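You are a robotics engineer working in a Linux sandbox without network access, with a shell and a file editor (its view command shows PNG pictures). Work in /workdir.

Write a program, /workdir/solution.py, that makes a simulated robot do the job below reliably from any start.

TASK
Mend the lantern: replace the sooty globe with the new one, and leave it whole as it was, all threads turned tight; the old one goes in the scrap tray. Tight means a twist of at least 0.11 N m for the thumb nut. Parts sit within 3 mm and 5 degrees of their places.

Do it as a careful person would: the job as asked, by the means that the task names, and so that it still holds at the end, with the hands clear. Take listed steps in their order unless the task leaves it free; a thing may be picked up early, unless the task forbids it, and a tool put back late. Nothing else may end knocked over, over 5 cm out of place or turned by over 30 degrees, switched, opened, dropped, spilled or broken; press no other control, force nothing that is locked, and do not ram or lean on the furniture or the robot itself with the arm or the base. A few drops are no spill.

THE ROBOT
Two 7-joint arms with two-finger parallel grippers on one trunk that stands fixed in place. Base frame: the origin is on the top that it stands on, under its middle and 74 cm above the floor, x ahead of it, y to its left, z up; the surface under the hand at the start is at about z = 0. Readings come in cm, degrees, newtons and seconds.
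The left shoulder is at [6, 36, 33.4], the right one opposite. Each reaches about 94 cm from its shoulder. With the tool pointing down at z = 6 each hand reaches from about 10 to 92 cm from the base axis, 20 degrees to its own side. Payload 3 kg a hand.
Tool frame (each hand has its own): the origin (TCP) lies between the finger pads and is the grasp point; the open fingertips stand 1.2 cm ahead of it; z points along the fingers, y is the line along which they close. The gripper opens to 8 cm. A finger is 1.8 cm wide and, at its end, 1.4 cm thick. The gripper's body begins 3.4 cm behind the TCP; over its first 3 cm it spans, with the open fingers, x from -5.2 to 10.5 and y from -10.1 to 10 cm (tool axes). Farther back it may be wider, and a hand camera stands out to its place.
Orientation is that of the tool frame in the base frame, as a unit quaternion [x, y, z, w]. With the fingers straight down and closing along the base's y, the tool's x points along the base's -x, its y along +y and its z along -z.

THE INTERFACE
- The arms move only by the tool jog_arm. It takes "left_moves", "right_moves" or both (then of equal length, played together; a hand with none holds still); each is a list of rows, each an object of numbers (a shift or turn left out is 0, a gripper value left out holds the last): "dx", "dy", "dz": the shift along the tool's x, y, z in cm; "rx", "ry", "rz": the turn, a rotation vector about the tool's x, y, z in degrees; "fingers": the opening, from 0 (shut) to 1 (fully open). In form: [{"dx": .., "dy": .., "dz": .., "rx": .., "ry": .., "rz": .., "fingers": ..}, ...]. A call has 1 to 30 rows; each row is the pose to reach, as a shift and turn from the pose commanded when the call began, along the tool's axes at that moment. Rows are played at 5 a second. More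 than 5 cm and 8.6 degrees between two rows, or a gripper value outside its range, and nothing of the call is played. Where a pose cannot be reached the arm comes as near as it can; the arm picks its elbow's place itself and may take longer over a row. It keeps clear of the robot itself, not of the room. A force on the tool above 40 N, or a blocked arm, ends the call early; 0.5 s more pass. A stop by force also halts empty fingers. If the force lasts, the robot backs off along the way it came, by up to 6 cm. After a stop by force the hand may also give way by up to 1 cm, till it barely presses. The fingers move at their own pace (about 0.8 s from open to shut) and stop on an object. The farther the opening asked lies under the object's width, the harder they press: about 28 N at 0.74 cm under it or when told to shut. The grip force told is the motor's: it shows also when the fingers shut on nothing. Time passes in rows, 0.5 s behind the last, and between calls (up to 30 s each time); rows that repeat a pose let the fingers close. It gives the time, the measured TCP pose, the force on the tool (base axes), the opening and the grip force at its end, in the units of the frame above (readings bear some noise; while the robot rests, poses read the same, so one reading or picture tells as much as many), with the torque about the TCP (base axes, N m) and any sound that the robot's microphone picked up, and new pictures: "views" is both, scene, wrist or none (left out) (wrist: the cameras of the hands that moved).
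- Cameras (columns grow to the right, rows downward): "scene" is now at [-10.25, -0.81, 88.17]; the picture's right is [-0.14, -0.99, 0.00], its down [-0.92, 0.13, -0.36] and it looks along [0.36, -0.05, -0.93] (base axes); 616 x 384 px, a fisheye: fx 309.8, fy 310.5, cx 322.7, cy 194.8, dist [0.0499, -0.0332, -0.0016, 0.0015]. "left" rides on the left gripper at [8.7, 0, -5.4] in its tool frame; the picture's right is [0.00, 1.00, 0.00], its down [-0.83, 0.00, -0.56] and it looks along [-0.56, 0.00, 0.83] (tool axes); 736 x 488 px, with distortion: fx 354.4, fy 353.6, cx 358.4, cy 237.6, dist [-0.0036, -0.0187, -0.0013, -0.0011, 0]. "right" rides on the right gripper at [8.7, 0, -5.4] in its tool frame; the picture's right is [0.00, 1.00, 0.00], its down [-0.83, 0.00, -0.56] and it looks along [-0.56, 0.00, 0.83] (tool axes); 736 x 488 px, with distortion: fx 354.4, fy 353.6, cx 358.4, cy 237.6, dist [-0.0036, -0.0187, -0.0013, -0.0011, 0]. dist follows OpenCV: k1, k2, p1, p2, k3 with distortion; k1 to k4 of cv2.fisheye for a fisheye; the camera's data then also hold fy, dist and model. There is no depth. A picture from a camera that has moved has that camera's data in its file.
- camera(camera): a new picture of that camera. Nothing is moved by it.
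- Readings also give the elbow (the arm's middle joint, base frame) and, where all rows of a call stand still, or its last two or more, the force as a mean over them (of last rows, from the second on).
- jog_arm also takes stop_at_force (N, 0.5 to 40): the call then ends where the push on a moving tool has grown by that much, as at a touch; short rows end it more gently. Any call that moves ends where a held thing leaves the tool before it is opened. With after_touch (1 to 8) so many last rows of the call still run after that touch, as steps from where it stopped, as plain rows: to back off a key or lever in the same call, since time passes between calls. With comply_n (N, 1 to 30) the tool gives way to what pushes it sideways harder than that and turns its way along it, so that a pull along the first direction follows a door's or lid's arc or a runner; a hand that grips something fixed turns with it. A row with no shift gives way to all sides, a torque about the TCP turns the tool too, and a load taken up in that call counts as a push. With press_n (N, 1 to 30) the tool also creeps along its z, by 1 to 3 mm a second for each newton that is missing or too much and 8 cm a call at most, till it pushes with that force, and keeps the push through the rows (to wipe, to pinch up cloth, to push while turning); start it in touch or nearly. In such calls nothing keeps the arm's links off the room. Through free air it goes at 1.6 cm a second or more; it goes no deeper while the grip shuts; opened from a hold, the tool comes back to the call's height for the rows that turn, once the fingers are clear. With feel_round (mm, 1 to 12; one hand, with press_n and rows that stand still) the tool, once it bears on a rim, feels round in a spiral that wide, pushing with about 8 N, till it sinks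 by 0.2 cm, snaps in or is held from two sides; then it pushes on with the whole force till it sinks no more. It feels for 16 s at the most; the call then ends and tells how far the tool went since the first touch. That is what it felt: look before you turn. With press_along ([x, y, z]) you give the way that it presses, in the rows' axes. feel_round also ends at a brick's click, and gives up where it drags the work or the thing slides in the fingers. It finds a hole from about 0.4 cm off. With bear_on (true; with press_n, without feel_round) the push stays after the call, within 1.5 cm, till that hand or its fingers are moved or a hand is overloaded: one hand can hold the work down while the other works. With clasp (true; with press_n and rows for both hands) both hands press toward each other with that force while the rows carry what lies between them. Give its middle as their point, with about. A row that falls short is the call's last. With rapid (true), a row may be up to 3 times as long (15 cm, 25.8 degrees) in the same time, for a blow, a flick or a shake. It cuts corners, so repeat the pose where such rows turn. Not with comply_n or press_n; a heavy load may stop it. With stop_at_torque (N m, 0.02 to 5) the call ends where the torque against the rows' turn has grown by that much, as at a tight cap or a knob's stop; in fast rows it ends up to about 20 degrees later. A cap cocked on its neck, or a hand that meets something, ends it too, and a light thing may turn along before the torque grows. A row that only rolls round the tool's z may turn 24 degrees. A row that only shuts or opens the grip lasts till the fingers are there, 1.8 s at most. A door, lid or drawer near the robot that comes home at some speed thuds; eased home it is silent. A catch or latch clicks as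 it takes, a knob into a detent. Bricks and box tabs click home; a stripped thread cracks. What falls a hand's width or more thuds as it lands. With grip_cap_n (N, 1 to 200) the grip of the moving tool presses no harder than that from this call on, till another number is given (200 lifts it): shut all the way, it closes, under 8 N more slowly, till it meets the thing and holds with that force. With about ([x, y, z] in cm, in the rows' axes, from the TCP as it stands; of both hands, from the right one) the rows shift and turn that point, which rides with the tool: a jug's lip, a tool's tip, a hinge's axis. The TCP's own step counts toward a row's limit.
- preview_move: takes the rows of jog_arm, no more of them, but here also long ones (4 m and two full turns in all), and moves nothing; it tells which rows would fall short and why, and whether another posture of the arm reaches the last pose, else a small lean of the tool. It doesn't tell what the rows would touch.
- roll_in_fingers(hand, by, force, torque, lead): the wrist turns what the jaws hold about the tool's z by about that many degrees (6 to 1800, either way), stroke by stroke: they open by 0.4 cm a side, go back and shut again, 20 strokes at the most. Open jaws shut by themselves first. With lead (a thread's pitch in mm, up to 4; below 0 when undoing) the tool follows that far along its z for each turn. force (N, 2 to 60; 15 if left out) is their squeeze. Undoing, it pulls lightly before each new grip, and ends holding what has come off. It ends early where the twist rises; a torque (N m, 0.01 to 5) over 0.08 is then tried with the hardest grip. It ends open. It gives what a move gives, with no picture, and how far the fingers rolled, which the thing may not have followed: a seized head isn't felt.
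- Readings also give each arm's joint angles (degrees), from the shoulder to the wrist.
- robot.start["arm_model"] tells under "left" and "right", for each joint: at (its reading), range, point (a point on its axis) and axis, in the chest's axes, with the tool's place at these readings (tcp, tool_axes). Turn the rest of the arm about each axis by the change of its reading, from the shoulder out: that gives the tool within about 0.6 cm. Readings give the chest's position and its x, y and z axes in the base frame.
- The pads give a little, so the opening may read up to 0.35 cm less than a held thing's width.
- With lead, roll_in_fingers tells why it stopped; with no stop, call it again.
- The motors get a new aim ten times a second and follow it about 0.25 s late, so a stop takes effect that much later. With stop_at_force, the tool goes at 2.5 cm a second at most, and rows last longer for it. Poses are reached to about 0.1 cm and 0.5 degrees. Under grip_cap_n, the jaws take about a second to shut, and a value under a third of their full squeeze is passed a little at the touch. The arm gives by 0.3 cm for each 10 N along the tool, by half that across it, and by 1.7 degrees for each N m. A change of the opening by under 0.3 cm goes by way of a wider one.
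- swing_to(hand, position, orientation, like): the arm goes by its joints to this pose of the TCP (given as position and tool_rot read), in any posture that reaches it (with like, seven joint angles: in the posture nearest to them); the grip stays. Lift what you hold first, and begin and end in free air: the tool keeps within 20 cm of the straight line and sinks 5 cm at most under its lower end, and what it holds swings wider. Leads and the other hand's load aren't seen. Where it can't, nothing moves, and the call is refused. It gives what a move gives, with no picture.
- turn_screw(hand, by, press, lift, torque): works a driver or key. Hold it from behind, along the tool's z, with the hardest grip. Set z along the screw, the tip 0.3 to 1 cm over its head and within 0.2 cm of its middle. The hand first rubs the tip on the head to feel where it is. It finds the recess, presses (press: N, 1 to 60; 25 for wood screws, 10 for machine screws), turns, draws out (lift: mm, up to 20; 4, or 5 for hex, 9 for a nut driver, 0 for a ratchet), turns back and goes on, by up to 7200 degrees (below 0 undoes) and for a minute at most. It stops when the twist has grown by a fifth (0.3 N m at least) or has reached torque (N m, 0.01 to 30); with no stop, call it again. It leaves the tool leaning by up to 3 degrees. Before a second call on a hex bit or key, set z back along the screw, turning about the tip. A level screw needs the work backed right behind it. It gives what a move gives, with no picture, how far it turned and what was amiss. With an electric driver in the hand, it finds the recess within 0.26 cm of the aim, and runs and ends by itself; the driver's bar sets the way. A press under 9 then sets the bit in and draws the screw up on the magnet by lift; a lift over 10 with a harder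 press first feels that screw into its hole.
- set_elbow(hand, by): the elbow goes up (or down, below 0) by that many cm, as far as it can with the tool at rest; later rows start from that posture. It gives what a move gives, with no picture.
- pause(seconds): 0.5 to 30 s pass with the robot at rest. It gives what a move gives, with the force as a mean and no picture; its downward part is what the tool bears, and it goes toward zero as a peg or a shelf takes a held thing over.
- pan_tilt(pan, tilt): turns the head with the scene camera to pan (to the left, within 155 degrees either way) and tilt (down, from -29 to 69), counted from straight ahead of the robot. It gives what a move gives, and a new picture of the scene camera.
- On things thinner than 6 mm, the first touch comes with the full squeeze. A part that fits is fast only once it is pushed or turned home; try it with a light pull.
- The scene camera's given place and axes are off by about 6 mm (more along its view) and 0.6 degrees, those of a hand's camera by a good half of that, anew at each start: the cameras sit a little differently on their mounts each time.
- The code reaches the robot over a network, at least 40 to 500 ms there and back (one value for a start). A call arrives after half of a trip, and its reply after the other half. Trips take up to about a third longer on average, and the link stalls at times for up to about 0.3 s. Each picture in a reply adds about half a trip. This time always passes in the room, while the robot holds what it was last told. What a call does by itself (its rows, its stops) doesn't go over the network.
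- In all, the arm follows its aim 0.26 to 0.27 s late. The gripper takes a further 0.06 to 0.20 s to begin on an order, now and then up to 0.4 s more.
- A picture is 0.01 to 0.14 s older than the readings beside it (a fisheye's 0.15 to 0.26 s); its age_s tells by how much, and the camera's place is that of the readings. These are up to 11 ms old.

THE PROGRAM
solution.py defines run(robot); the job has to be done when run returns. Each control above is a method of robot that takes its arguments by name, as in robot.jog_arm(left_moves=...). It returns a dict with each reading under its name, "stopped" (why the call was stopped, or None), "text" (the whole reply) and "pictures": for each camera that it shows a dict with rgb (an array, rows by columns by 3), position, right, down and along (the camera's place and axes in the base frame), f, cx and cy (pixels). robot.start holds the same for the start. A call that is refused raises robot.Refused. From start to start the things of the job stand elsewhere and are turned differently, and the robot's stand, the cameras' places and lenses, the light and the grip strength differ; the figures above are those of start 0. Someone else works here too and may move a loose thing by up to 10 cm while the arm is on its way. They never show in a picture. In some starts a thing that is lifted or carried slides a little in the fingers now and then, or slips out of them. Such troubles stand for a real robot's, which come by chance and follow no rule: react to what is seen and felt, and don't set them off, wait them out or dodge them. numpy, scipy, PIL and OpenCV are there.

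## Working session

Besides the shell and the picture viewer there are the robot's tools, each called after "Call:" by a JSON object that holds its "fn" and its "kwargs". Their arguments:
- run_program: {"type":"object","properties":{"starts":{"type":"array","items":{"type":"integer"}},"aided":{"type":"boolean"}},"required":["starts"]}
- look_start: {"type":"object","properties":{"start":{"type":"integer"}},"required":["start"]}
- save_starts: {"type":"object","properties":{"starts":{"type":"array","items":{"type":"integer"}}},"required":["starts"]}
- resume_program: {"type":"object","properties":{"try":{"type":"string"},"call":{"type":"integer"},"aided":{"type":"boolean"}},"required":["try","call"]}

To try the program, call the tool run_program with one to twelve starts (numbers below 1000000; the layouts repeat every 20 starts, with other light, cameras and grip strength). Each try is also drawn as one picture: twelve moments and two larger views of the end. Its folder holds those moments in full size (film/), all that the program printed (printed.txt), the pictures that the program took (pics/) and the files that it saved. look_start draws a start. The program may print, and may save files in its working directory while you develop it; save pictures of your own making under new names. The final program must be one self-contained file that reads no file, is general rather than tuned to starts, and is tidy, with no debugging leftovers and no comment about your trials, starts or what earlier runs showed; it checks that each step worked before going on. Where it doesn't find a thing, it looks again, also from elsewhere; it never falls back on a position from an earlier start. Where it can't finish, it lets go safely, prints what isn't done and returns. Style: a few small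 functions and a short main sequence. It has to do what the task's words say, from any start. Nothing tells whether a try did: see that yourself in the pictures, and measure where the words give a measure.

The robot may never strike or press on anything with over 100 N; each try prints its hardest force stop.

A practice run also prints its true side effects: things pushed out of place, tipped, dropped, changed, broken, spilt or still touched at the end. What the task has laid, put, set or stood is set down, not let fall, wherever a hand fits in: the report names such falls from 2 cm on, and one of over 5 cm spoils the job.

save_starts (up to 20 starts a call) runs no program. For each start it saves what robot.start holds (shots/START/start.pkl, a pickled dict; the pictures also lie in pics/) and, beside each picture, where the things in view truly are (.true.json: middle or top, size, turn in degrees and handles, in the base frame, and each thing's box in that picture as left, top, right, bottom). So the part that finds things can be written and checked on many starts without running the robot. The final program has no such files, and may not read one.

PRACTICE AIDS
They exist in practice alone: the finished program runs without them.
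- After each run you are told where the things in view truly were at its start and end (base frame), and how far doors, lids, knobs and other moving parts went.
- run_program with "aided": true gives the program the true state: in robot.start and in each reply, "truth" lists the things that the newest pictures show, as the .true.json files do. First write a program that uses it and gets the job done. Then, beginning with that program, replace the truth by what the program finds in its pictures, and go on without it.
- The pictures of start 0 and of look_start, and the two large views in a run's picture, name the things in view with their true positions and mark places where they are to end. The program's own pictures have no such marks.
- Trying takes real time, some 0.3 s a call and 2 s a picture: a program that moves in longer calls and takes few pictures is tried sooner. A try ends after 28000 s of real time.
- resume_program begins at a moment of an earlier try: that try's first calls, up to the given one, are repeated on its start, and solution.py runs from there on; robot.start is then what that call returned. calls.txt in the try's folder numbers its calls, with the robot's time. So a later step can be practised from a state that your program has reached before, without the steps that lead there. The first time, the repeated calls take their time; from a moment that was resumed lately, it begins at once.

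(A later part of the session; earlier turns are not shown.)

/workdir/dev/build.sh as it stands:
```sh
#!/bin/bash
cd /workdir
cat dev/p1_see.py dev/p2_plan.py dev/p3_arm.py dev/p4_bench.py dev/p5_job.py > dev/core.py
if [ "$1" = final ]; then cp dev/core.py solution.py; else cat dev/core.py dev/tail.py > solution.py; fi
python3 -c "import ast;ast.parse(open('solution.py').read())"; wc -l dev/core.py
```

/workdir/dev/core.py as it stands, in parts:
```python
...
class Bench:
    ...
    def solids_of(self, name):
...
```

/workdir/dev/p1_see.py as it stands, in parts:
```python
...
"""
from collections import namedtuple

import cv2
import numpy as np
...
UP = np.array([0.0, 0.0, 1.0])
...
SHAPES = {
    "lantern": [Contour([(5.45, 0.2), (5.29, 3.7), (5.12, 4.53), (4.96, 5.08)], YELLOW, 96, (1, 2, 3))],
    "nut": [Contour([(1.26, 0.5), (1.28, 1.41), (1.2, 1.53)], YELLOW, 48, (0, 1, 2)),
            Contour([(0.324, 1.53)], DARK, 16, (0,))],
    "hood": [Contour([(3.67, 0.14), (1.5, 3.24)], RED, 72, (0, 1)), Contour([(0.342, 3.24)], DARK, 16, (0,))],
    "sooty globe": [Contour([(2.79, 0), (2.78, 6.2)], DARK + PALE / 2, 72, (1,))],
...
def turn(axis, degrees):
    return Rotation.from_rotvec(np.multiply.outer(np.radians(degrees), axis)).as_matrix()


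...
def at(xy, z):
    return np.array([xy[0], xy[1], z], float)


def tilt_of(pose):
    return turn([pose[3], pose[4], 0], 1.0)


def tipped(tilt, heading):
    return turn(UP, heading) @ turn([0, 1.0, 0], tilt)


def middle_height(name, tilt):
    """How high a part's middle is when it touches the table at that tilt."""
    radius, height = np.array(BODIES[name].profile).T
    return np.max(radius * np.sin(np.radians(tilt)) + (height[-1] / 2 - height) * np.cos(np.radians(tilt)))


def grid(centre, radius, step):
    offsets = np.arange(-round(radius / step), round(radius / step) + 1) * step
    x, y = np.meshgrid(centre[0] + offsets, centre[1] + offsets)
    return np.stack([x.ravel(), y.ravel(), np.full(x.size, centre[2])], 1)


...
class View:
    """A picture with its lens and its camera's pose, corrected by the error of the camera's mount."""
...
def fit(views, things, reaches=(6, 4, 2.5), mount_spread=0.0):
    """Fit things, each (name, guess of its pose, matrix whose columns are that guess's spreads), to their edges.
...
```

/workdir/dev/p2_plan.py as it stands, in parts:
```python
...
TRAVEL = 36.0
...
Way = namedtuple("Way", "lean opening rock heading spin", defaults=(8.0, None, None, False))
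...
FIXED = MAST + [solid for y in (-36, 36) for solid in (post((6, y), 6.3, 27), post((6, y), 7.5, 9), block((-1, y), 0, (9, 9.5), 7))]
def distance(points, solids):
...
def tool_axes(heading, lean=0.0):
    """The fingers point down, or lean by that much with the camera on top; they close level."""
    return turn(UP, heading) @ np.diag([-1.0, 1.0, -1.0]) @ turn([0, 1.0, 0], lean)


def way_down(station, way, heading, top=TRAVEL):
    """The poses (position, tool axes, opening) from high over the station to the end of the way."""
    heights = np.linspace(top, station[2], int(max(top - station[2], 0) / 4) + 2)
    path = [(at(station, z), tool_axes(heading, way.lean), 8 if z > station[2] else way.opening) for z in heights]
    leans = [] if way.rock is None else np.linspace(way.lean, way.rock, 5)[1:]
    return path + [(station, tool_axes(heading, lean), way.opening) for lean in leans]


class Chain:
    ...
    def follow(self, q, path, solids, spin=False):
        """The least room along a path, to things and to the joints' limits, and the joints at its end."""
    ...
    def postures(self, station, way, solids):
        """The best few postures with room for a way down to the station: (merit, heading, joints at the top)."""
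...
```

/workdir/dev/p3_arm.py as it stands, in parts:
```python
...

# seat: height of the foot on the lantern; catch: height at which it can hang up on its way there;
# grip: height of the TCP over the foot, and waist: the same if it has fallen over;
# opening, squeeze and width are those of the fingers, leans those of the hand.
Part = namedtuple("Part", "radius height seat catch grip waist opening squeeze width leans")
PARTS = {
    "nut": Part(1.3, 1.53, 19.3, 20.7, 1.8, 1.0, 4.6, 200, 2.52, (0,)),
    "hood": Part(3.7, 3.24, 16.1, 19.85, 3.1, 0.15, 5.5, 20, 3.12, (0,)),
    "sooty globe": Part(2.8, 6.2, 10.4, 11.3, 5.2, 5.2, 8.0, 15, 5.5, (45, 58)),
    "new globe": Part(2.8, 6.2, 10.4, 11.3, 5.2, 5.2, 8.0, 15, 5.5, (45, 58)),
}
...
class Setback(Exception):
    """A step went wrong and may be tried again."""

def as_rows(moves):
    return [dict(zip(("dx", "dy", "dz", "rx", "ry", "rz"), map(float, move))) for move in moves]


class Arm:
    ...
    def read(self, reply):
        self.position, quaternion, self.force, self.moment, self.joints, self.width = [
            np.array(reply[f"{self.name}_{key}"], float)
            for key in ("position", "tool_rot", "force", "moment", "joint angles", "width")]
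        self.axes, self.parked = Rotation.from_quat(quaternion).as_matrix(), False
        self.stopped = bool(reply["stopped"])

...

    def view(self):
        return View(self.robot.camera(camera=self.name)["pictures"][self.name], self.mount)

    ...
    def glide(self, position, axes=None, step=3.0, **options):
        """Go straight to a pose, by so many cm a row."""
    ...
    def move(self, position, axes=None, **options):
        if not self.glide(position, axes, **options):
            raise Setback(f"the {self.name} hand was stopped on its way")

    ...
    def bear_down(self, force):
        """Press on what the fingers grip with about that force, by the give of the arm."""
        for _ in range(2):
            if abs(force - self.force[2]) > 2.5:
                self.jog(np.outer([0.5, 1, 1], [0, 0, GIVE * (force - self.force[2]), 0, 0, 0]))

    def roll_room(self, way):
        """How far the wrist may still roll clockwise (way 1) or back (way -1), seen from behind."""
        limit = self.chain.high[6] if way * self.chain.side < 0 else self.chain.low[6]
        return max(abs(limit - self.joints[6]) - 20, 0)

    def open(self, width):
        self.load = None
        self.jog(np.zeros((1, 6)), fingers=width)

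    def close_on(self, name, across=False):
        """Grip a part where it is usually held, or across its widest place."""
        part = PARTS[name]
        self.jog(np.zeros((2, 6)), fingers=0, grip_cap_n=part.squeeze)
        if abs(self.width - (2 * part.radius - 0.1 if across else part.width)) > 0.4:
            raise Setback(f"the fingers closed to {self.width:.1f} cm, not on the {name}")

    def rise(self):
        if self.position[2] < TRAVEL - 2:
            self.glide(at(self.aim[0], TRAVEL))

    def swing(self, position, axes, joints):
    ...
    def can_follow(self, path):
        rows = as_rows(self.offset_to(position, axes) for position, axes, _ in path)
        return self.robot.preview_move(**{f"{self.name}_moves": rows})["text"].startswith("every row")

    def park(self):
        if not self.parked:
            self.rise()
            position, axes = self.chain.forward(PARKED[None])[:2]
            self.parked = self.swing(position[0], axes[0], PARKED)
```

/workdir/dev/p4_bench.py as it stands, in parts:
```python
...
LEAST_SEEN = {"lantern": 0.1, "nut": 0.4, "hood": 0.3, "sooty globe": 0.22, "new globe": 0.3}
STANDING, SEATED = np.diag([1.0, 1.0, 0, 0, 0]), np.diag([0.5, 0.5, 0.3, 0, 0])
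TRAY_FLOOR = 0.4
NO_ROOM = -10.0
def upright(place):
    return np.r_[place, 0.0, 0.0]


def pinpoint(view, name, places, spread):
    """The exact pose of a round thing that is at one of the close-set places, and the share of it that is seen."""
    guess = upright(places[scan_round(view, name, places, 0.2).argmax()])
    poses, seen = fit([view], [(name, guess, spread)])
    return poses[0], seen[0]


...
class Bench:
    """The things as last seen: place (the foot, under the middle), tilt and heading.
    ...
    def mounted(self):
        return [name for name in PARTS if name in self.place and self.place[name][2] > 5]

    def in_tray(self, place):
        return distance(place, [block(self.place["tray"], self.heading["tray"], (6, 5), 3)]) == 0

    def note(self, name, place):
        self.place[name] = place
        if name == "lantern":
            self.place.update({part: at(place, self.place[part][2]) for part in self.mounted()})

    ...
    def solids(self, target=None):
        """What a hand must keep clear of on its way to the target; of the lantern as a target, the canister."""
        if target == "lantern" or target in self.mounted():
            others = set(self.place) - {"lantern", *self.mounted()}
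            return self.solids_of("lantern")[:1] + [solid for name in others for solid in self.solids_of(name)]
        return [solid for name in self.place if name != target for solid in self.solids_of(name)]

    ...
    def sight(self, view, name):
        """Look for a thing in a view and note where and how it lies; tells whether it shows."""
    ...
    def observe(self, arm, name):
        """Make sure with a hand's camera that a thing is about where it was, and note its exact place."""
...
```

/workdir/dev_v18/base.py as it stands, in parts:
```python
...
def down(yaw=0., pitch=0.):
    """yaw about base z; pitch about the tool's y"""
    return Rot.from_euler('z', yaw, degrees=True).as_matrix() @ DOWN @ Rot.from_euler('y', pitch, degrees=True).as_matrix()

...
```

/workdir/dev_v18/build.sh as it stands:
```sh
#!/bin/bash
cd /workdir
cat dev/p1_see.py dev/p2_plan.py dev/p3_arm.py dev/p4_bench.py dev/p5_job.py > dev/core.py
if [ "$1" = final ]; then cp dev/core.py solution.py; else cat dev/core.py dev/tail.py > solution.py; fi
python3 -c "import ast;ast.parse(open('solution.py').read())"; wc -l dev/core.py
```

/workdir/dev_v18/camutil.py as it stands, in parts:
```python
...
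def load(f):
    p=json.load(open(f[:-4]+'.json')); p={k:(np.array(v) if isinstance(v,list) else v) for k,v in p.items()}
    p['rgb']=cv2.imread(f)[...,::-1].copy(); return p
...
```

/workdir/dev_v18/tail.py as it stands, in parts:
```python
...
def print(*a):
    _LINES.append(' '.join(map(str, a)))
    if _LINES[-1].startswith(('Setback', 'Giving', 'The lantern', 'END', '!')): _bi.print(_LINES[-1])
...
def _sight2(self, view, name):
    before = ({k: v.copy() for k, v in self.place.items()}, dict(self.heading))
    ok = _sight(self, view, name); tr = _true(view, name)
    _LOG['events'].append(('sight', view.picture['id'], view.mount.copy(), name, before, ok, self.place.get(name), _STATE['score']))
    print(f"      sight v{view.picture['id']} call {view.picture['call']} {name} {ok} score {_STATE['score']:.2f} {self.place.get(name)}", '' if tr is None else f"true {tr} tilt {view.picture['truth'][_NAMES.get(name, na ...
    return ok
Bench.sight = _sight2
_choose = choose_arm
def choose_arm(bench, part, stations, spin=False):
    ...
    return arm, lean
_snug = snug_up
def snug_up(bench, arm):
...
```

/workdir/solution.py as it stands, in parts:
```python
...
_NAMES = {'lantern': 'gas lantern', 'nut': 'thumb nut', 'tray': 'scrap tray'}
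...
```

```bash
cd /workdir; python3 - <<'EOF'
s=open('dev/p3_arm.py').read()
s=s.replace('''def as_rows(''','''class NoWay(Setback):
    """An arm has no room to get where it should."""


def as_rows(''')
s=s.replace('''    def view(self):''','''    def heading(self):
        return np.degrees(np.arctan2(-self.aim[1][0, 1], self.aim[1][1, 1]))

    def view(self):''')
open('dev/p3_arm.py','w').write(s)
EOF
cat > dev/p5_job.py <<'EOF'


# ---------------------------------------------------------------- getting there

HOVER = 22.7


def lookouts(bench):
    """Views of the table, from ever other places."""
    for arm in bench.arms:
        if arm.mount.any() and not arm.parked:
            arm.rise()
            yield arm.view()
        arm.park()
    for pan, tilt in ((0, 66), (25, 62), (-25, 62)):
        bench.robot.pan_tilt(pan=pan, tilt=tilt)
        view = View(bench.robot.camera(camera="scene")["pictures"]["scene"])
        bench.overview = bench.overview or view
        yield view
    for arm in bench.arms:
        for x, y in ((42, 14), (26, 0), (46, 34), (26, -16)):
            place = at((x, y * arm.chain.side), TRAVEL)
            for _, heading, joints in arm.chain.postures(place, Way(35), bench.solids())[:1]:
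                if arm.swing(place, tool_axes(heading, 35), joints):
                    yield arm.view()
        arm.park()


def find(bench, *names):
    """Find those of the things whose places aren't known."""
    names = ("leaflet", "lantern", "tray") + names
    views = lookouts(bench)
    while missing := [name for name in names if name not in bench.place]:
        view = next(views, None)
        if view is None:
            raise LookupError(f"the {missing[0]} can't be found")
        for name in dict.fromkeys(names):
            if name != "leaflet" or view.picture["model"] == "fisheye" or name in missing:
                bench.sight(view, name)


def options(bench, ways, stations):
    """The arms and ways with room at the first station (thing, place of the TCP); those roomy at all come first."""
    ranked = []
    for arm in bench.arms:
        for way in ways:
            rooms = [bench.room(arm, way, thing, place) for thing, place in stations]
            if rooms[0] > NO_ROOM:
                ranked.append((min(rooms) + rooms[0] / 10 + 0.5 * (not arm.parked) - way.lean / 30, arm, way))
    return [option[1:] for option in sorted(ranked, key=lambda option: -option[0])]


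def carry_over(bench, arm, thing, station):
    """Carry the held part straight over the station, just above the lantern's top, if there is room for that."""
    start, end = at(arm.aim[0], HOVER + arm.grip), at(station, HOVER + arm.grip)

    def path(spin):
        level = [(start + k * (end - start), tool_axes(arm.heading() + k * spin, arm.way.lean), 8)
                 for k in np.linspace(0, 1, 8, endpoint=False)]
        return level + way_down(station, arm.way, arm.heading() + spin, end[2])

    spins = np.arange(-120.0, 121, 15)
    room, _ = arm.chain.follow(np.tile(arm.joints, (len(spins), 1)), path(spins), bench.solids(thing))
    best = np.argmax(np.minimum(room, 3) - np.abs(spins) / 90)
    poses = path(spins[best])
    return room[best] > 1.5 and arm.can_follow(poses) and arm.glide(start) and arm.glide(end, poses[8][1])


def go_over(bench, arm, thing, station):
    """Go high over the station, in a posture that reaches straight down to it, if any does."""
    for other in bench.arms:
        if other is not arm:
            other.park()
    if arm.load and carry_over(bench, arm, thing, station):
        return True
    arm.rise()
    for _, heading, joints in arm.chain.postures(station, arm.way, bench.solids(thing)):
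        path = way_down(station, arm.way, heading)
        if arm.swing(*path[0][:2], joints) and arm.can_follow(path):
            return True
    return False


def approach(bench, arm, thing, offset, heights, back=0.0):
    """Come down toward the point at an offset from a thing, and follow the thing if it has been moved.

    The hand looks from each of the heights, and from so far back.
    """
    for _ in range(3):
        planned = bench.place[thing]
        if not go_over(bench, arm, thing, planned + offset):
            raise NoWay(f"the {arm.name} arm finds no way down to the {thing}")
        for height in heights:
            behind = back * turn(UP, arm.heading())[:, 0]
            arm.glide(at(bench.place[thing] + offset + behind, min(height, arm.aim[0][2])))
            bench.observe(arm, thing)
            if np.linalg.norm(bench.place[thing] - planned) > 3:
                break
        else:
            return
    raise Setback(f"the {thing} doesn't stay in its place")


def fit_mount(bench, views, names, reaches):
    """Fit the camera's mount, and the lantern's place, to views of these parts of it; tells whether they agree."""
    things = [(name, upright(bench.place[name]), SEATED if name == "nut" else STANDING) for name in names]
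    poses, seen = fit(views, things, reaches, mount_spread=0.4)
    bench.note("lantern", at(poses[0], 0))
    return all(share >= LEAST_SEEN[name] for name, share in zip(names, seen))


def calibrate(bench, arm):
    """Find how the hand's camera sits on its mount, from views of the whole lantern at several heights and rolls."""
    arm.way = Way(0 if bench.room(arm, Way(0), "lantern", at(bench.place["lantern"], 21)) > 0 else 45)
    approach(bench, arm, "lantern", UP * 21, [TRAVEL])
    views, axes = [], arm.aim[1]
    sense = 1 if arm.roll_room(1) > arm.roll_room(-1) else -1
    for roll, height in ((0, TRAVEL), (25, 30), (50, 27), (0, 24.5)):
        arm.move(at(bench.place["lantern"], height), axes @ turn(UP, sense * roll))
        views.append(arm.view())
        if len(views) == 1:
            pose, _ = pinpoint(views[0], "hood", grid(bench.place["hood"], 3, 0.1), STANDING)
            bench.note("lantern", at(pose, 0))
        fit_mount(bench, views, ("hood", "nut"), (24, 12, 6, 3))
    if not fit_mount(bench, views, ("lantern", "hood", "nut"), (6, 4, 3)):
        raise Setback("the views of the lantern don't agree")
    arm.mount = views[0].mount


def usual_ways(name, spin=False):
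    return [Way(lean, PARTS[name].opening, spin=spin) for lean in PARTS[name].leans]


def free_spots(bench, arm):
    """Places for the held part on the bare table, well away from everything; the best first.

    The arm reaches them with ease, and so does the one that can bring the part to the lantern.
    """
    part = PARTS[arm.load]
    on_lantern = "lantern", bench.place["lantern"] + UP * (part.seat + part.grip)
    users = [(arm, arm.way)] + options(bench, usual_ways(arm.load), [on_lantern])[:1]
    spots = grid((38, 5, 0), 33, 3)
    spots = spots[np.abs(spots[:, 0] - 38) <= 18]
    merit = np.minimum(distance(spots + UP, bench.solids() + FIXED), 12)
    merit -= 0.05 * np.linalg.norm(spots - bench.place["lantern"], axis=1)
    for other in bench.arms:
        reach = np.linalg.norm(spots[:, :2] - other.chain.points[0, :2], axis=1)
        merit -= (0.4 if other in dict(users) else 0.1) * np.maximum(np.abs(reach - 47) - 14, 0)
    for spot in filter(bench.is_bare_table, spots[np.argsort(-merit)[:80]]):
        if all(bench.room(user, way, None, spot + UP * arm.grip) > 2 for user, way in set(users)):
            yield spot


# ---------------------------------------------------------------- handling the parts

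LOWEST_GRIP = 1.7
LEAN_DOWN, LEAN_UP = -28, 47


def grip_offset(bench, name):
    """From a part's place to the point where it is gripped."""
    part, tilt = PARTS[name], bench.tilt[name]
    if not tilt:
        return UP * part.grip
    point = UP * middle_height(name, tilt) + tipped(tilt, bench.heading[name])[:, 2] * (part.waist - part.height / 2)
    return at(point, max(point[2], LOWEST_GRIP))


def reach_for(bench, name, ways, goals=()):
    """Bring an open hand close over a part by one of the ways; gives its arm, or None if there is no room."""
    offset = grip_offset(bench, name)
    station = bench.place[name] + offset
    for arm, arm.way in options(bench, ways, [(name, station), *goals]):
        arm.open(8)
        with suppress(NoWay):
            approach(bench, arm, name, offset, np.linspace(TRAVEL, station[2] + 4.5, 2 if station[2] > 10 else 3))
            return arm
    return None


def close_in(arm, point, axes=None):
    """Narrow the fingers and lower them round the part at the point."""
    if arm.way.opening < 8:
        arm.open(arm.way.opening)
    arm.move(point + UP * 3, axes)
    arm.move(point, step=0.4, stop_at_force=4)


def lift(bench, arm, name):
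    """Draw the gripped part straight up till it is free of the lantern or the table."""
    clear = 21.2 - bench.place[name][2] if name in bench.mounted() else 1.0
    place, start = bench.place.pop(name), arm.aim[0]
    arm.load, arm.grip, arm.way = name, start[2] - place[2], Way(*arm.way[:2])
    if not arm.glide(start + UP * clear, step=0.4, stop_at_force=2.5):
        arm.glide(start, step=0.2, stop_at_force=4)
        arm.load, bench.place[name] = None, place
        raise Setback(f"the {name} doesn't come free")


def let_go(bench, arm, place):
    name = arm.load
    arm.open(arm.way.opening)
    bench.place[name] = place
    arm.move(arm.aim[0] + UP * 5, step=1.5)
    if arm.way.rock:
        arm.move(arm.aim[0], tool_axes(arm.heading(), arm.way.lean), fingers=8)
    bench.observe(arm, name)


def set_down(bench, arm, spot):
    """Lower the held part till it touches down on the spot, and let go."""
    level = spot + UP * arm.grip
    arm.move(level + UP * 4)
    arm.glide(at(level, max(level[2] - 0.8, LOWEST_GRIP - 0.3)), step=0.17, stop_at_force=2.5)
    if arm.position[2] > level[2] + 2:
        raise Setback(f"the {arm.load} meets something on its way down")
    let_go(bench, arm, spot)


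def set_aside(bench, arm):
    for spot in free_spots(bench, arm):
        if go_over(bench, arm, None, spot + UP * arm.grip):
            return set_down(bench, arm, spot)
    raise Setback("there is no free place on the table")


def turn_over(bench, arm, name, lean):
    """Rock the hand to that lean just over the table, and let the gripped part settle on its next side."""
    place, point, axes = bench.place.pop(name), arm.aim[0], tool_axes(arm.heading(), lean)
    to_middle = axes @ arm.aim[1].T @ (place + UP * middle_height(name, bench.tilt[name]) - point)
    tilt = bench.tilt[name] - (LEAN_UP - LEAN_DOWN)
    level = max(middle_height(name, tilt) - to_middle[2], LOWEST_GRIP)
    arm.load, arm.grip = name, level
    arm.move(at(point, max(level, point[2]) + 1.5), step=0.5)
    arm.move(arm.aim[0], axes, stop_at_force=5)
    arm.glide(at(point, level), step=0.15, stop_at_force=2.5)
    let_go(bench, arm, at(point + to_middle, 0))


def put_right(bench, name):
    """Turn a fallen part toward upright; move one that is hemmed in, fallen or not, to a free spot."""
    part, tilt, heading = PARTS[name], bench.tilt[name], bench.heading.get(name)
    opening = min(2 * part.radius + 2, 8) if tilt else part.opening
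    headings = (heading, heading + 180) if tilt % 180 else (None,)
    roomy = distance(bench.place[name] + UP, bench.solids(name) + FIXED) > part.radius + 2.5
    arm = tilt and roomy and reach_for(bench, name, [Way(LEAN_UP, opening, LEAN_DOWN, h) for h in headings])
    arm = arm or reach_for(bench, name, [Way(lean, opening, None, h) for lean in (0, LEAN_UP) for h in headings])
    if not arm:
        raise Setback(f"no hand has room to get at the {name}")
    if name == "nut" and tilt == 180:  # seen from straight above, its two ends look alike
        bench.tilt[name] = bench.tilt[name] or tilt
    swerve = (bench.heading[name] - heading + 180) % 360 - 180 if tilt % 180 else 0
    if bench.tilt[name] != tilt or abs(swerve) > 20:
        return
    from_top_end = arm.way.rock and arm.way.heading not in (None, heading)
    axes = tool_axes(arm.heading() + swerve, LEAN_DOWN if from_top_end else arm.way.lean)
    shy = -axes[:, 2] * max(part.radius - 3, 0) if tilt else 0.3 * UP
    close_in(arm, bench.place[name] + grip_offset(bench, name) + shy, axes)
    arm.close_on(name, across=tilt > 0)
    if arm.way.rock:
        turn_over(bench, arm, name, LEAN_UP if from_top_end else LEAN_DOWN)
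    else:
        lift(bench, arm, name)
        set_aside(bench, arm)


def fetch(bench, name, goal=None, spin=False):
    """Bring open fingers round a part that is to go to the goal, once it stands upright with room round it."""
    part = PARTS[name]
    for _ in range(8):
        if not bench.tilt[name]:
            level = part.grip + (part.seat if goal == "lantern" else TRAY_FLOOR)
            goals = [(goal, at(bench.place[goal], level))] if goal else []
            arm = reach_for(bench, name, usual_ways(name, spin), goals)
            if arm and not bench.tilt[name]:
                close_in(arm, bench.place[name] + UP * part.grip)
                return arm
        if name in bench.mounted():
            break
        put_right(bench, name)
    raise Setback(f"no hand gets the {name} upright between its fingers")


def pose_in_hand(arm):
    """Look at the held part; gives the tool axes that set it upright and its foot's offset from the TCP then."""
    name, across = arm.load, arm.axes[:, 1]
    ahead, grip = np.cross(across, UP), PARTS[name].grip
    places = arm.position - UP * grip + grid((0, 0, 0), 1.2, 0.1) @ np.array([ahead, UP, across])
    slides = [upright(0.3 * ahead), upright(0.3 * UP), upright(0.1 * across)]
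    pivots = [np.r_[np.radians(k) * grip * np.cross(UP, axis), k * axis[:2]] for k, axis in ((5, across), (0.3, ahead))]
    pose, seen = pinpoint(arm.view(), name, places, np.array(slides + pivots * (len(SHAPES[name]) > 1)).T)
    if seen < LEAST_SEEN[name]:
        raise Setback(f"the {name} doesn't show upright between the fingers")
    level = tilt_of(pose).T
    return level @ arm.axes, level @ (pose[:3] - arm.position)


def measure_axis(bench, arm):
    """Fix the lantern's axis from two sides, with the tool pointing down."""
    quarter = 90 if arm.roll_room(1) > arm.roll_room(-1) else -90
    views = [arm.view()]
    arm.roll(quarter)
    views.append(arm.view())
    arm.roll(-quarter)
    (pose,), (seen,) = fit(views, [("lantern", upright(bench.place["lantern"]), STANDING)])
    if seen < LEAST_SEEN["lantern"]:
        raise Setback("the lantern doesn't show clearly")
    bench.note("lantern", pose[:3])


def thread_on(bench, arm):
    """Get the held part past the edge that it can catch on; gives its foot's offset from the TCP.

    Where it catches, it is lifted and tried again a hair to the side.
    """
    part = PARTS[arm.load]
    for tries in (3, 8, 16):
        arm.move(at(bench.place["lantern"], HOVER + part.grip), step=1)
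        axes, offset = pose_in_hand(arm)
        for k in range(tries):
            aim = bench.place["lantern"] - offset + 0.035 * np.sqrt(k) * turn(UP, 137.5 * k)[:, 0]
            if k == 0:
                arm.move(aim + UP * (HOVER - 1), axes)
            arm.move(aim + UP * (part.catch + 0.3), step=0.4, stop_at_force=4)
            if arm.glide(aim + UP * (part.catch - part.sink), step=0.1, stop_at_force=2):
                return offset
    raise Setback(f"the {arm.load} doesn't go onto the lantern")


def seat(bench, arm):
    """Lower the held part into its place on the lantern, and let go."""
    name, part = arm.load, PARTS[arm.load]
    approach(bench, arm, "lantern", UP * (part.seat + part.grip), [TRAVEL, HOVER + part.grip])
    if arm.way.lean == 0:
        measure_axis(bench, arm)
    offset = thread_on(bench, arm)
    rest, aim = THREAD_START if name == "nut" else part.seat, arm.aim[0] + offset
    if arm.glide(at(aim, min(aim[2], rest + 0.4)) - offset, step=0.25, stop_at_force=4):
        arm.glide(at(aim, rest - 0.5) - offset, step=0.08, stop_at_force=3)
    if abs(arm.position[2] + offset[2] - rest) > 0.3:
        raise Setback(f"the {name} doesn't sink home")
    let_go(bench, arm, at(bench.place["lantern"], rest))


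# ---------------------------------------------------------------- the thumb nut

THREAD_START = 19.9
TIGHT = 0.16


def regrip_nut(bench, arm, sense):
    """Wind the open hand back for a stroke in that sense, centre it on the nut and grip; gives the nut's height."""
    arm.bear_down(0)
    arm.open(4.2)
    arm.roll(-sense * arm.roll_room(-sense))
    pose, seen = pinpoint(arm.view(), "nut", grid(bench.place["nut"], 0.6, 0.1), SEATED)
    if seen < LEAST_SEEN["nut"]:
        del bench.place["nut"]
        raise Setback("the nut isn't between the fingers")
    bench.note("lantern", at(pose, 0))
    bench.note("nut", pose[:3])
    arm.move(pose[:3] + UP * PARTS["nut"].grip, tool_axes(arm.heading()))
    arm.close_on("nut")
    return pose[2]


def unscrew(bench, arm):
    """Turn the nut till it rises no more. Bearing down on it keeps the lantern from turning along."""
    last = None
    for _ in range(16):
        height = regrip_nut(bench, arm, -1)
        if last is None:
            for _ in range(6):
                arm.bear_down(14)
                arm.roll(-7, step=3)
        elif height > THREAD_START - 0.08 and height - last < 0.04:
            return
        arm.bear_down(6)
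        arm.roll(-arm.roll_room(-1))
        last = height
    raise Setback("the nut doesn't come off its thread")


def run_down(bench, arm):
    """Turn the nut down its thread, slowly near its seat, till the twist rises there."""
    for _ in range(16):
        near = regrip_nut(bench, arm, 1) < PARTS["nut"].seat + 0.13
        while arm.roll_room(1) > 25:
            arm.bear_down(9)
            stroke, step = (130, 6) if near else (360, 22)
            if not arm.roll(min(arm.roll_room(1) - 15, stroke), step, stop_at_torque=0.09):
                break
        if near and arm.stopped:
            return
    raise Setback("the nut doesn't run down to its seat")


def snug_up(bench, arm):
    """Turn on by small steps till the twist holds at TIGHT; grip anew before the fingers slide onto the hood."""
    for force in (12, 12, 13, 14, 15, 16, 17):
        lowest = regrip_nut(bench, arm, 1) + PARTS["nut"].grip - 0.3
        twists = [0.0]
        while len(twists) < 20 and arm.position[2] > lowest:
            arm.bear_down(force + 3 * (max(twists) > 0.12))
            arm.roll(3, step=2)
            twists.append(arm.moment[2])
            if np.mean(twists[-2:]) > TIGHT:
                return arm.bear_down(0)
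    raise Setback("the nut doesn't get tight")


# ---------------------------------------------------------------- the job

def look_over(bench, _):
    for arm in bench.arms:
        if not arm.mount.any():
            calibrate(bench, arm)


def take_off(bench, name):
    """Take the nut or the hood off the lantern and set it on the table."""
    if name in bench.mounted():
        arm = fetch(bench, name, spin=name == "nut")
        if name == "nut":
            unscrew(bench, arm)
        else:
            arm.close_on(name)
        lift(bench, arm, name)
        set_aside(bench, arm)


def scrap(bench, name):
    arm = fetch(bench, name, "tray")
    arm.close_on(name)
    lift(bench, arm, name)
    approach(bench, arm, "tray", UP * (TRAY_FLOOR + arm.grip), [TRAVEL], back=10)
    arm.move(at(bench.place["tray"], arm.aim[0][2]))
    set_down(bench, arm, at(bench.place["tray"], TRAY_FLOOR))
    arm.rise()
    bench.observe(arm, "tray")
    if not bench.in_tray(bench.place[name]):
        raise Setback(f"the {name} isn't in the tray")


def put_on(bench, name):
    arm = fetch(bench, name, "lantern")
    arm.close_on(name)
    lift(bench, arm, name)
    seat(bench, arm)


def tighten(bench, name):
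    if name not in bench.mounted():
        put_on(bench, name)
    arm = fetch(bench, name, spin=True)
    run_down(bench, arm)
    snug_up(bench, arm)
    arm.load = name
    let_go(bench, arm, bench.place[name])
    if abs(bench.place[name][2] - PARTS[name].seat) > 0.15:
        raise Setback("the nut has bound short of its seat")


def free_hands(bench):
    """Put down what is held, open the fingers and lift the hands clear."""
    for arm in bench.arms:
        if arm.load:
            set_aside(bench, arm)
        if not arm.parked:
            arm.open(8)
            arm.rise()


def carry_out(bench, step, name):
    """Do a step; after a setback free the hands, look for what is lost and try again."""
    for _ in range(12):
        try:
            free_hands(bench)
            find(bench, name)
            return step(bench, name)
        except Setback as reason:
            print(f"Setback: {reason}.")
    raise LookupError("it went wrong too often")


def withdraw(bench):
    for _ in range(4):
        with suppress(Setback):
            free_hands(bench)
            for arm in bench.arms:
                arm.park()
            return


STEPS = [
    ("look the lantern over", look_over, "lantern"),
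    ("take the thumb nut off", take_off, "nut"),
    ("take the hood off", take_off, "hood"),
    ("put the sooty globe in the scrap tray", scrap, "sooty globe"),
    ("set the new globe in", put_on, "new globe"),
    ("put the hood back", put_on, "hood"),
    ("screw the thumb nut tight", tighten, "nut"),
]


def run(robot):
    bench, done = Bench(robot), 0
    try:
        find(bench)
        for name in ("sooty globe", "hood", "nut"):
            bench.note(name, at(bench.place["lantern"], PARTS[name].seat))
        find(bench, "new globe")
        for _, step, name in STEPS:
            carry_out(bench, step, name)
            done += 1
        print("The lantern is mended.")
    except LookupError as reason:
        print(f"Giving up, as {reason}. Not done: {', '.join(words for words, _, _ in STEPS[done:])}.")
    withdraw(bench)
EOF
python3 - <<'EOF'
s=open('/workdir/dev/p1_see.py').read()
s=s.replace("from collections import namedtuple\n","from collections import namedtuple\nfrom contextlib import suppress\n")
open('/workdir/dev/p1_see.py','w').write(s)
s=open('/workdir/dev/p3_arm.py').read()
s=s.replace('''catch: height at which it can hang up on its way there;
''','''catch: height at which it can hang up on its way there,
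# and sink: how much lower it is surely past that; ''').replace("# grip: height of the TCP over the foot, and waist: the same if it has fallen over;\n# opening","grip: height of the TCP over the foot, and waist: the same\n# if it has fallen over; opening")
s=s.replace("seat catch grip","seat catch sink grip").replace("20.7, 1.8","20.7, 0.4, 1.8").replace("19.85, 3.1","19.85, 0.4, 3.1").replace("11.3, 5.2","11.3, 0.7, 5.2")
s=s.replace("roll_room(self, way)","roll_room(self, sense)").replace("(way 1) or back (way -1)","(sense 1) or back (sense -1)").replace("if way * self.chain.side","if sense * self.chain.side")
open('/workdir/dev/p3_arm.py','w').write(s)
s=open('/workdir/dev/tail.py').read()
i=s.index('_choose = choose_arm'); j=s.index('_snug = ')
s=s[:i]+'''_options = options
def options(bench, ways, stations):
    out = _options(bench, ways, stations)
    print('   options', stations[0][0], [(a.name, w.lean, w.rock, w.heading) for a, w in out], [round(bench.room(*out[0], t, p), 1) for t, p in stations] if out else '')
    return out
'''+s[j:]
s=s.replace("{self.place.get(name)}\", ''","{self.place.get(name)} lie {self.tilt.get(name)} {self.heading.get(name)}\", ''")
s=s.replace("_snug = snug_up","""_match = match_silhouette
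def match_silhouette(*a):
    m = _match(*a); print(f'        match {a[1]} {m[0]:.2f}', *m[1:]); return m
_snug = snug_up""")
open('/workdir/dev/tail.py','w').write(s)
EOF
sed -n 1,22p dev/p3_arm.py; dev/build.sh; cat /tmp/t3.py
```

```text
# ---------------------------------------------------------------- the arms

# seat: height of the foot on the lantern; catch: height at which it can hang up on its way there,
# and sink: how much lower it is surely past that; grip: height of the TCP over the foot, and waist: the same
# if it has fallen over; opening, squeeze and width are those of the fingers, leans those of the hand.
Part = namedtuple("Part", "radius height seat catch sink grip waist opening squeeze width leans")
PARTS = {
    "nut": Part(1.3, 1.53, 19.3, 20.7, 0.4, 1.8, 1.0, 4.6, 200, 2.52, (0,)),
    "hood": Part(3.7, 3.24, 16.1, 19.85, 0.4, 3.1, 0.15, 5.5, 20, 3.12, (0,)),
    "sooty globe": Part(2.8, 6.2, 10.4, 11.3, 0.7, 5.2, 5.2, 8.0, 15, 5.5, (45, 58)),
    "new globe": Part(2.8, 6.2, 10.4, 11.3, 0.7, 5.2, 5.2, 8.0, 15, 5.5, (45, 58)),
}
GIVE = 0.04


class Setback(Exception):
    """A step went wrong and may be tried again."""


class NoWay(Setback):
1181 dev/core.py
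import sys; sys.path.insert(0,'dev')
from core import *
import pickle,json,time
np.set_printoptions(suppress=True, precision=1, linewidth=200)
N={'gas lantern':'lantern','thumb nut':'nut','scrap tray':'tray'}
for s in range(20):
    class R: start=pickle.load(open(f'shots/{s}/start.pkl','rb'))
    b=Bench(R); v=View(R.start['pictures']['scene']); b.overview=v
    T={N.get(o['name'],o['name']):o for o in json.load(open(f'shots/{s}/pics/000_scene.true.json'))['things']}
    b.sight(v,'leaflet')
    for n in ('lantern','tray','new globe'): b.place[n]=at(T[n].get('centre',T[n].get('top')),0); b.heading[n]=T[n]['yaw']
    line=f"{s:2d} L{b.place['lantern'][:2]} T{b.place['tray'][:2]} G{b.place['new globe'][:2]}"; t=time.time()
    b.arms[0].parked=True
    for n in ('nut','hood'):
        p=next(free_spots(b,b.arms[1],PARTS[n]),None)
        if p is None: line+=' NONE'; continue
        line+=f" | {n} {p[:2]} clear {distance(p+UP,b.solids()+FIXED):.0f} reach {np.linalg.norm(p[:2]-[6,-36]):.0f} {np.linalg.norm(p[:2]-[6,36]):.0f}"; b.place[n]=p
    print(line, round(time.time()-t,1))
```

```bash
cd /workdir; cat > dev/x3.py <<'EOF'

def _tip(bench, name, again=False):
    part = PARTS[name]
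    opening = min(2 * part.radius + 2, 8) if name != 'hood' else 5.5
    hs = [bench.heading[name] + 180] if again else list(np.random.default_rng(_STATE['calls']).uniform(0, 360, 3))
    arm = reach_for(bench, name, [Way(50 if name == 'hood' else LEAN_UP, opening, -35 if name == 'hood' else LEAN_DOWN, h) for h in hs])
    if not arm: return print('! no way to tip', name)
    close_in(arm, bench.place[name] + grip_offset(bench, name) + (0.3 * UP if name == 'hood' else 0))
    arm.close_on(name); arm.load = name; place = bench.place.pop(name)
    arm.move(arm.aim[0] + UP * 2.5); arm.move(arm.aim[0], tool_axes(arm.heading(), arm.way.rock))
    arm.glide(at(arm.aim[0], 1.7), step=0.2, stop_at_force=2)
    let_go(bench, arm, place)
    _report(bench, arm, name, 'tipped'); arm.rise()
def _report(bench, arm, name, what):
    t = _STATE['truth'].get(_NAMES.get(name, name), {})
    print('!', what, name, 'seen as', bench.place.get(name), bench.tilt[name], bench.heading.get(name), 'true', t.get('centre'), t.get('tilt'), 'clock', _STATE['clock'])
_turn_over = turn_over
def turn_over(bench, arm, name, lean):
    _turn_over(bench, arm, name, lean); _report(bench, arm, name, f'turned to {lean}')
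def _limits(bench):
    arm = bench.arms[0]; arm.way = Way(0); arm.load = 'nut'; arm.grip = 1.8
    spot = next(free_spots(bench, arm)); arm.load = None
    arm.way = Way(60, 4.6, -35); print('! go', go_over(bench, arm, None, spot + UP * 4))
    arm.move(spot + UP * 8); arm.open(4.6)
    for lean in (70, 62, 55, 47, 0, -28, -35, -42):
        arm.glide(spot + UP * 7, tool_axes(arm.heading(), lean)); arm.glide(spot + UP * 0.8, step=0.21, stop_at_force=2)
        print('! lean', lean, 'z', arm.position[2], arm.stopped, arm.force, arm.moment); arm.glide(spot + UP * 7)
    arm.glide(spot + UP * 7, tool_axes(arm.heading(), 60)); arm.rise()
def _safe(f, bench, name, *a):
    for _ in range(3):
        try:
            free_hands(bench); find(bench, name); return f(bench, name, *a)
        except Setback as e: print('Setback', e)
def _exp(robot):
    bench = Bench(robot); find(bench)
    for name in ("sooty globe", "hood", "nut"): bench.note(name, at(bench.place["lantern"], PARTS[name].seat))
    find(bench, "new globe"); look_over(bench, None)
    if LIMITS: _limits(bench)
    carry_out(bench, take_off, 'nut'); carry_out(bench, take_off, 'hood')
    for name in ('nut', 'hood', 'new globe') * 2:
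        _safe(_tip, bench, name)
        if name == 'nut' and bench.tilt[name] == 90: _safe(_tip, bench, name, True)
        arm = _safe(fetch, bench, name)
        if arm: _report(bench, arm, name, 'fetched')
    withdraw(bench)
LIMITS = True
_run = _exp
EOF
dev/build.sh; cat dev/x3.py >> solution.py
cat > /tmp/mc.py <<'EOF'
import sys; sys.path.insert(0,'dev')
from core import *
import pickle,json,time
np.set_printoptions(suppress=True, precision=1, linewidth=200)
N={'gas lantern':'lantern','thumb nut':'nut','scrap tray':'tray'}
rng=np.random.default_rng(int(sys.argv[1]))
for s in range(20):
    class R: start=pickle.load(open(f'shots/{s}/start.pkl','rb'))
    b=Bench(R); v=View(R.start['pictures']['scene']); b.overview=v
    T={N.get(o['name'],o['name']):o for o in json.load(open(f'shots/{s}/pics/000_scene.true.json'))['things']}
    b.sight(v,'leaflet')
    for n in ('lantern','tray'): b.place[n]=at(T[n].get('centre',T[n].get('top')),0); b.heading[n]=T[n]['yaw']
    for name,tilt in (('nut',0),('nut',180),('nut',90),('hood',0),('hood',123),('new globe',0),('new globe',90))*2:
        part=PARTS[name]
        while True:
            p=b.place['lantern']+rng.uniform(6,22)*turn(UP,rng.uniform(0,360))[:,0]
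            if distance(p+UP,b.solids()+FIXED)>part.radius: break
        b.place[name]=p; b.tilt[name]=tilt; b.heading[name]=heading=rng.uniform(0,360)
        st=[(name,p+grip_offset(b,name))]
        opening = min(2 * part.radius + 2, 8) if tilt else part.opening
        headings = (heading, heading + 180) if tilt % 180 else (None,)
        d=distance(p+UP,b.solids(name)+FIXED)
        res='usual' if not tilt and options(b,usual_ways(name),st) else 'rock' if tilt and d>part.radius+2.5 and options(b,[Way(LEAN_UP,opening,LEAN_DOWN,h) for h in headings],st) else 'move' if options(b,[Way(l,opening,None,h) for l in (0,LEAN_UP) for h in headings],st) else 'NONE'
        near={n:round(float(distance(p+UP,b.solids_of(n))),1) for n in ('lantern','tray','leaflet')}; near['fixed']=round(float(distance(p+UP,FIXED)),1)
        print(s,name,tilt,res,p[:2],round(heading),min(near,key=near.get),min(near.values()),'tray' if b.in_tray(p) else '',flush=True)
        del b.place[name]
EOF
(timeout 1500 python3 /tmp/mc.py 1 > /tmp/mc1.txt 2>&1 &) ; sleep 20; cat /tmp/mc1.txt
```

```text
1181 dev/core.py
0 nut 0 usual [38.5  0.7] 52 lantern 8.7 
0 nut 180 move [17.  24.6] 152 fixed 8.3 
0 nut 90 move [ 8.8 15.4] 198 fixed 11.1 
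0 hood 0 usual [18.  17.8] 284 lantern 9.1 
0 hood 123 NONE [14.6  8.1] 48 lantern 5.4 
0 new globe 0 usual [28.6 16.9] 94 lantern 6.9 
0 new globe 90 rock [21.6 22.7] 175 lantern 12.5 
0 nut 0 move [46.1 -0.2] 261 leaflet 1.8 
```

Call:
{"fn": "run_program", "kwargs": {"starts": [0], "aided": true}}

```text
start 0: the program ran to its end; ended at 1172 s after 569 calls; force stops 1, the hardest at 40 N; side effects: none; picture: runs/019_start0/film.png
truly, at the start (base frame, cm): gas lantern middle [25.0, 5.0, 10.4], turned -98.0 degrees; new globe middle [10.4, 15.8, 3.1], turned 119.0 degrees; hood middle [25.0, 5.0, 17.7], turned -98.0 degrees; thumb nut middle [25.0, 5.0, 20.1], turned -98.0 degrees; sooty globe middle [25.0, 5.0, 13.5], turned -98.0 degrees; scrap tray top [26.4, -11.7, 0.4], turned -83.0 degrees; leaflet middle [56.8, -12.7, 13.3], turned -91.0 degrees
truly, at the end (base frame, cm): gas lantern middle [23.8, 0.6, 10.4], turned -96.0 degrees; new globe middle [10.4, 15.8, 3.1], turned 119.0 degrees; hood middle [48.7, 22.9, 1.6], turned 46.0 degrees; thumb nut middle [38.9, 16.9, 1.3], turned -79.0 degrees; sooty globe middle [23.8, 0.7, 13.5], turned -100.0 degrees; scrap tray top [26.4, -11.7, 0.4], turned -83.0 degrees
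! go True
! lean 70 z 3.33 True [ 0.7 -0.1  0.3] [ 0.03 -0.02 -0.04]
! lean 62 z 2.48 True [ 0.  -0.2  0.3] [0.01 0.02 0.07]
! lean 55 z 1.67 True [ 0.2 -1.   0.1] [ 0.02  0.   -0.01]
! lean 47 z 1.51 True [0.3 0.7 0.4] [ 0.01  0.01 -0.01]
! lean 0 z 1.24 True [-0.2 -0.4  0.2] [ 0.02 -0.01  0.  ]
! lean -28 z 4.76 True [ 0.   0.2 -0.4] [ 0.01  0.   -0.02]
! lean -35 z 6.7 True [-0.1 -0.4 -0.1] [ 0.01 -0.01 -0.04]
! lean -42 z 5.74 True [ 0.3 -0.2  0.8] [0.01 0.02 0.  ]
! tipped nut seen as [38.82 16.88  0.  ] 90 192.0 true [38.9, 16.9, 1.3] 90 clock 402.8
Setback the nut isn't where it was
Setback the nut isn't where it was
Setback the nut isn't where it was
Setback the left hand was stopped on its way
Setback the nut isn't where it was
Setback the nut isn't where it was
! tipped hood seen as [48.52 23.42  0.  ] 123 353.0 true [48.4, 23.4, 2.2] 123 clock 720.6
! turned to 47 hood seen as [48.25 24.28  0.  ] 0 0.0 true [48.2, 24.3, 1.6] 0 clock 754.4
! fetched hood seen as [48.24 24.3   0.  ] 0 0.0 true [48.2, 24.3, 1.6] 0 clock 773.1
! no way to tip new globe
! fetched new globe seen as [10.41 15.77  0.  ] 0 0.0 true [10.4, 15.8, 3.1] 0 clock 795.8
Setback the nut isn't where it was
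Setback the nut isn't where it was
! no way to tip nut
Setback the nut isn't where it was
Setback the nut isn't where it was
Setback the nut isn't where it was
! tipped hood seen as [46.65 22.06  0.  ] 123 33.0 true [46.6, 22.1, 2.2] 123 clock 1084.8
! turned to 47 hood seen as [48.68 22.89  0.  ] 0 0.0 true [48.7, 22.9, 1.6] 0 clock 1119.0
! fetched hood seen as [48.69 22.88  0.  ] 0 0.0 true [48.7, 22.9, 1.6] 0 clock 1140.0
! no way to tip new globe
! fetched new globe seen as [10.4  15.77  0.  ] 0 0.0 true [10.4, 15.8, 3.1] 0 clock 1161.5
END clock 1171.6 calls 569 views 130 cpu 296
```

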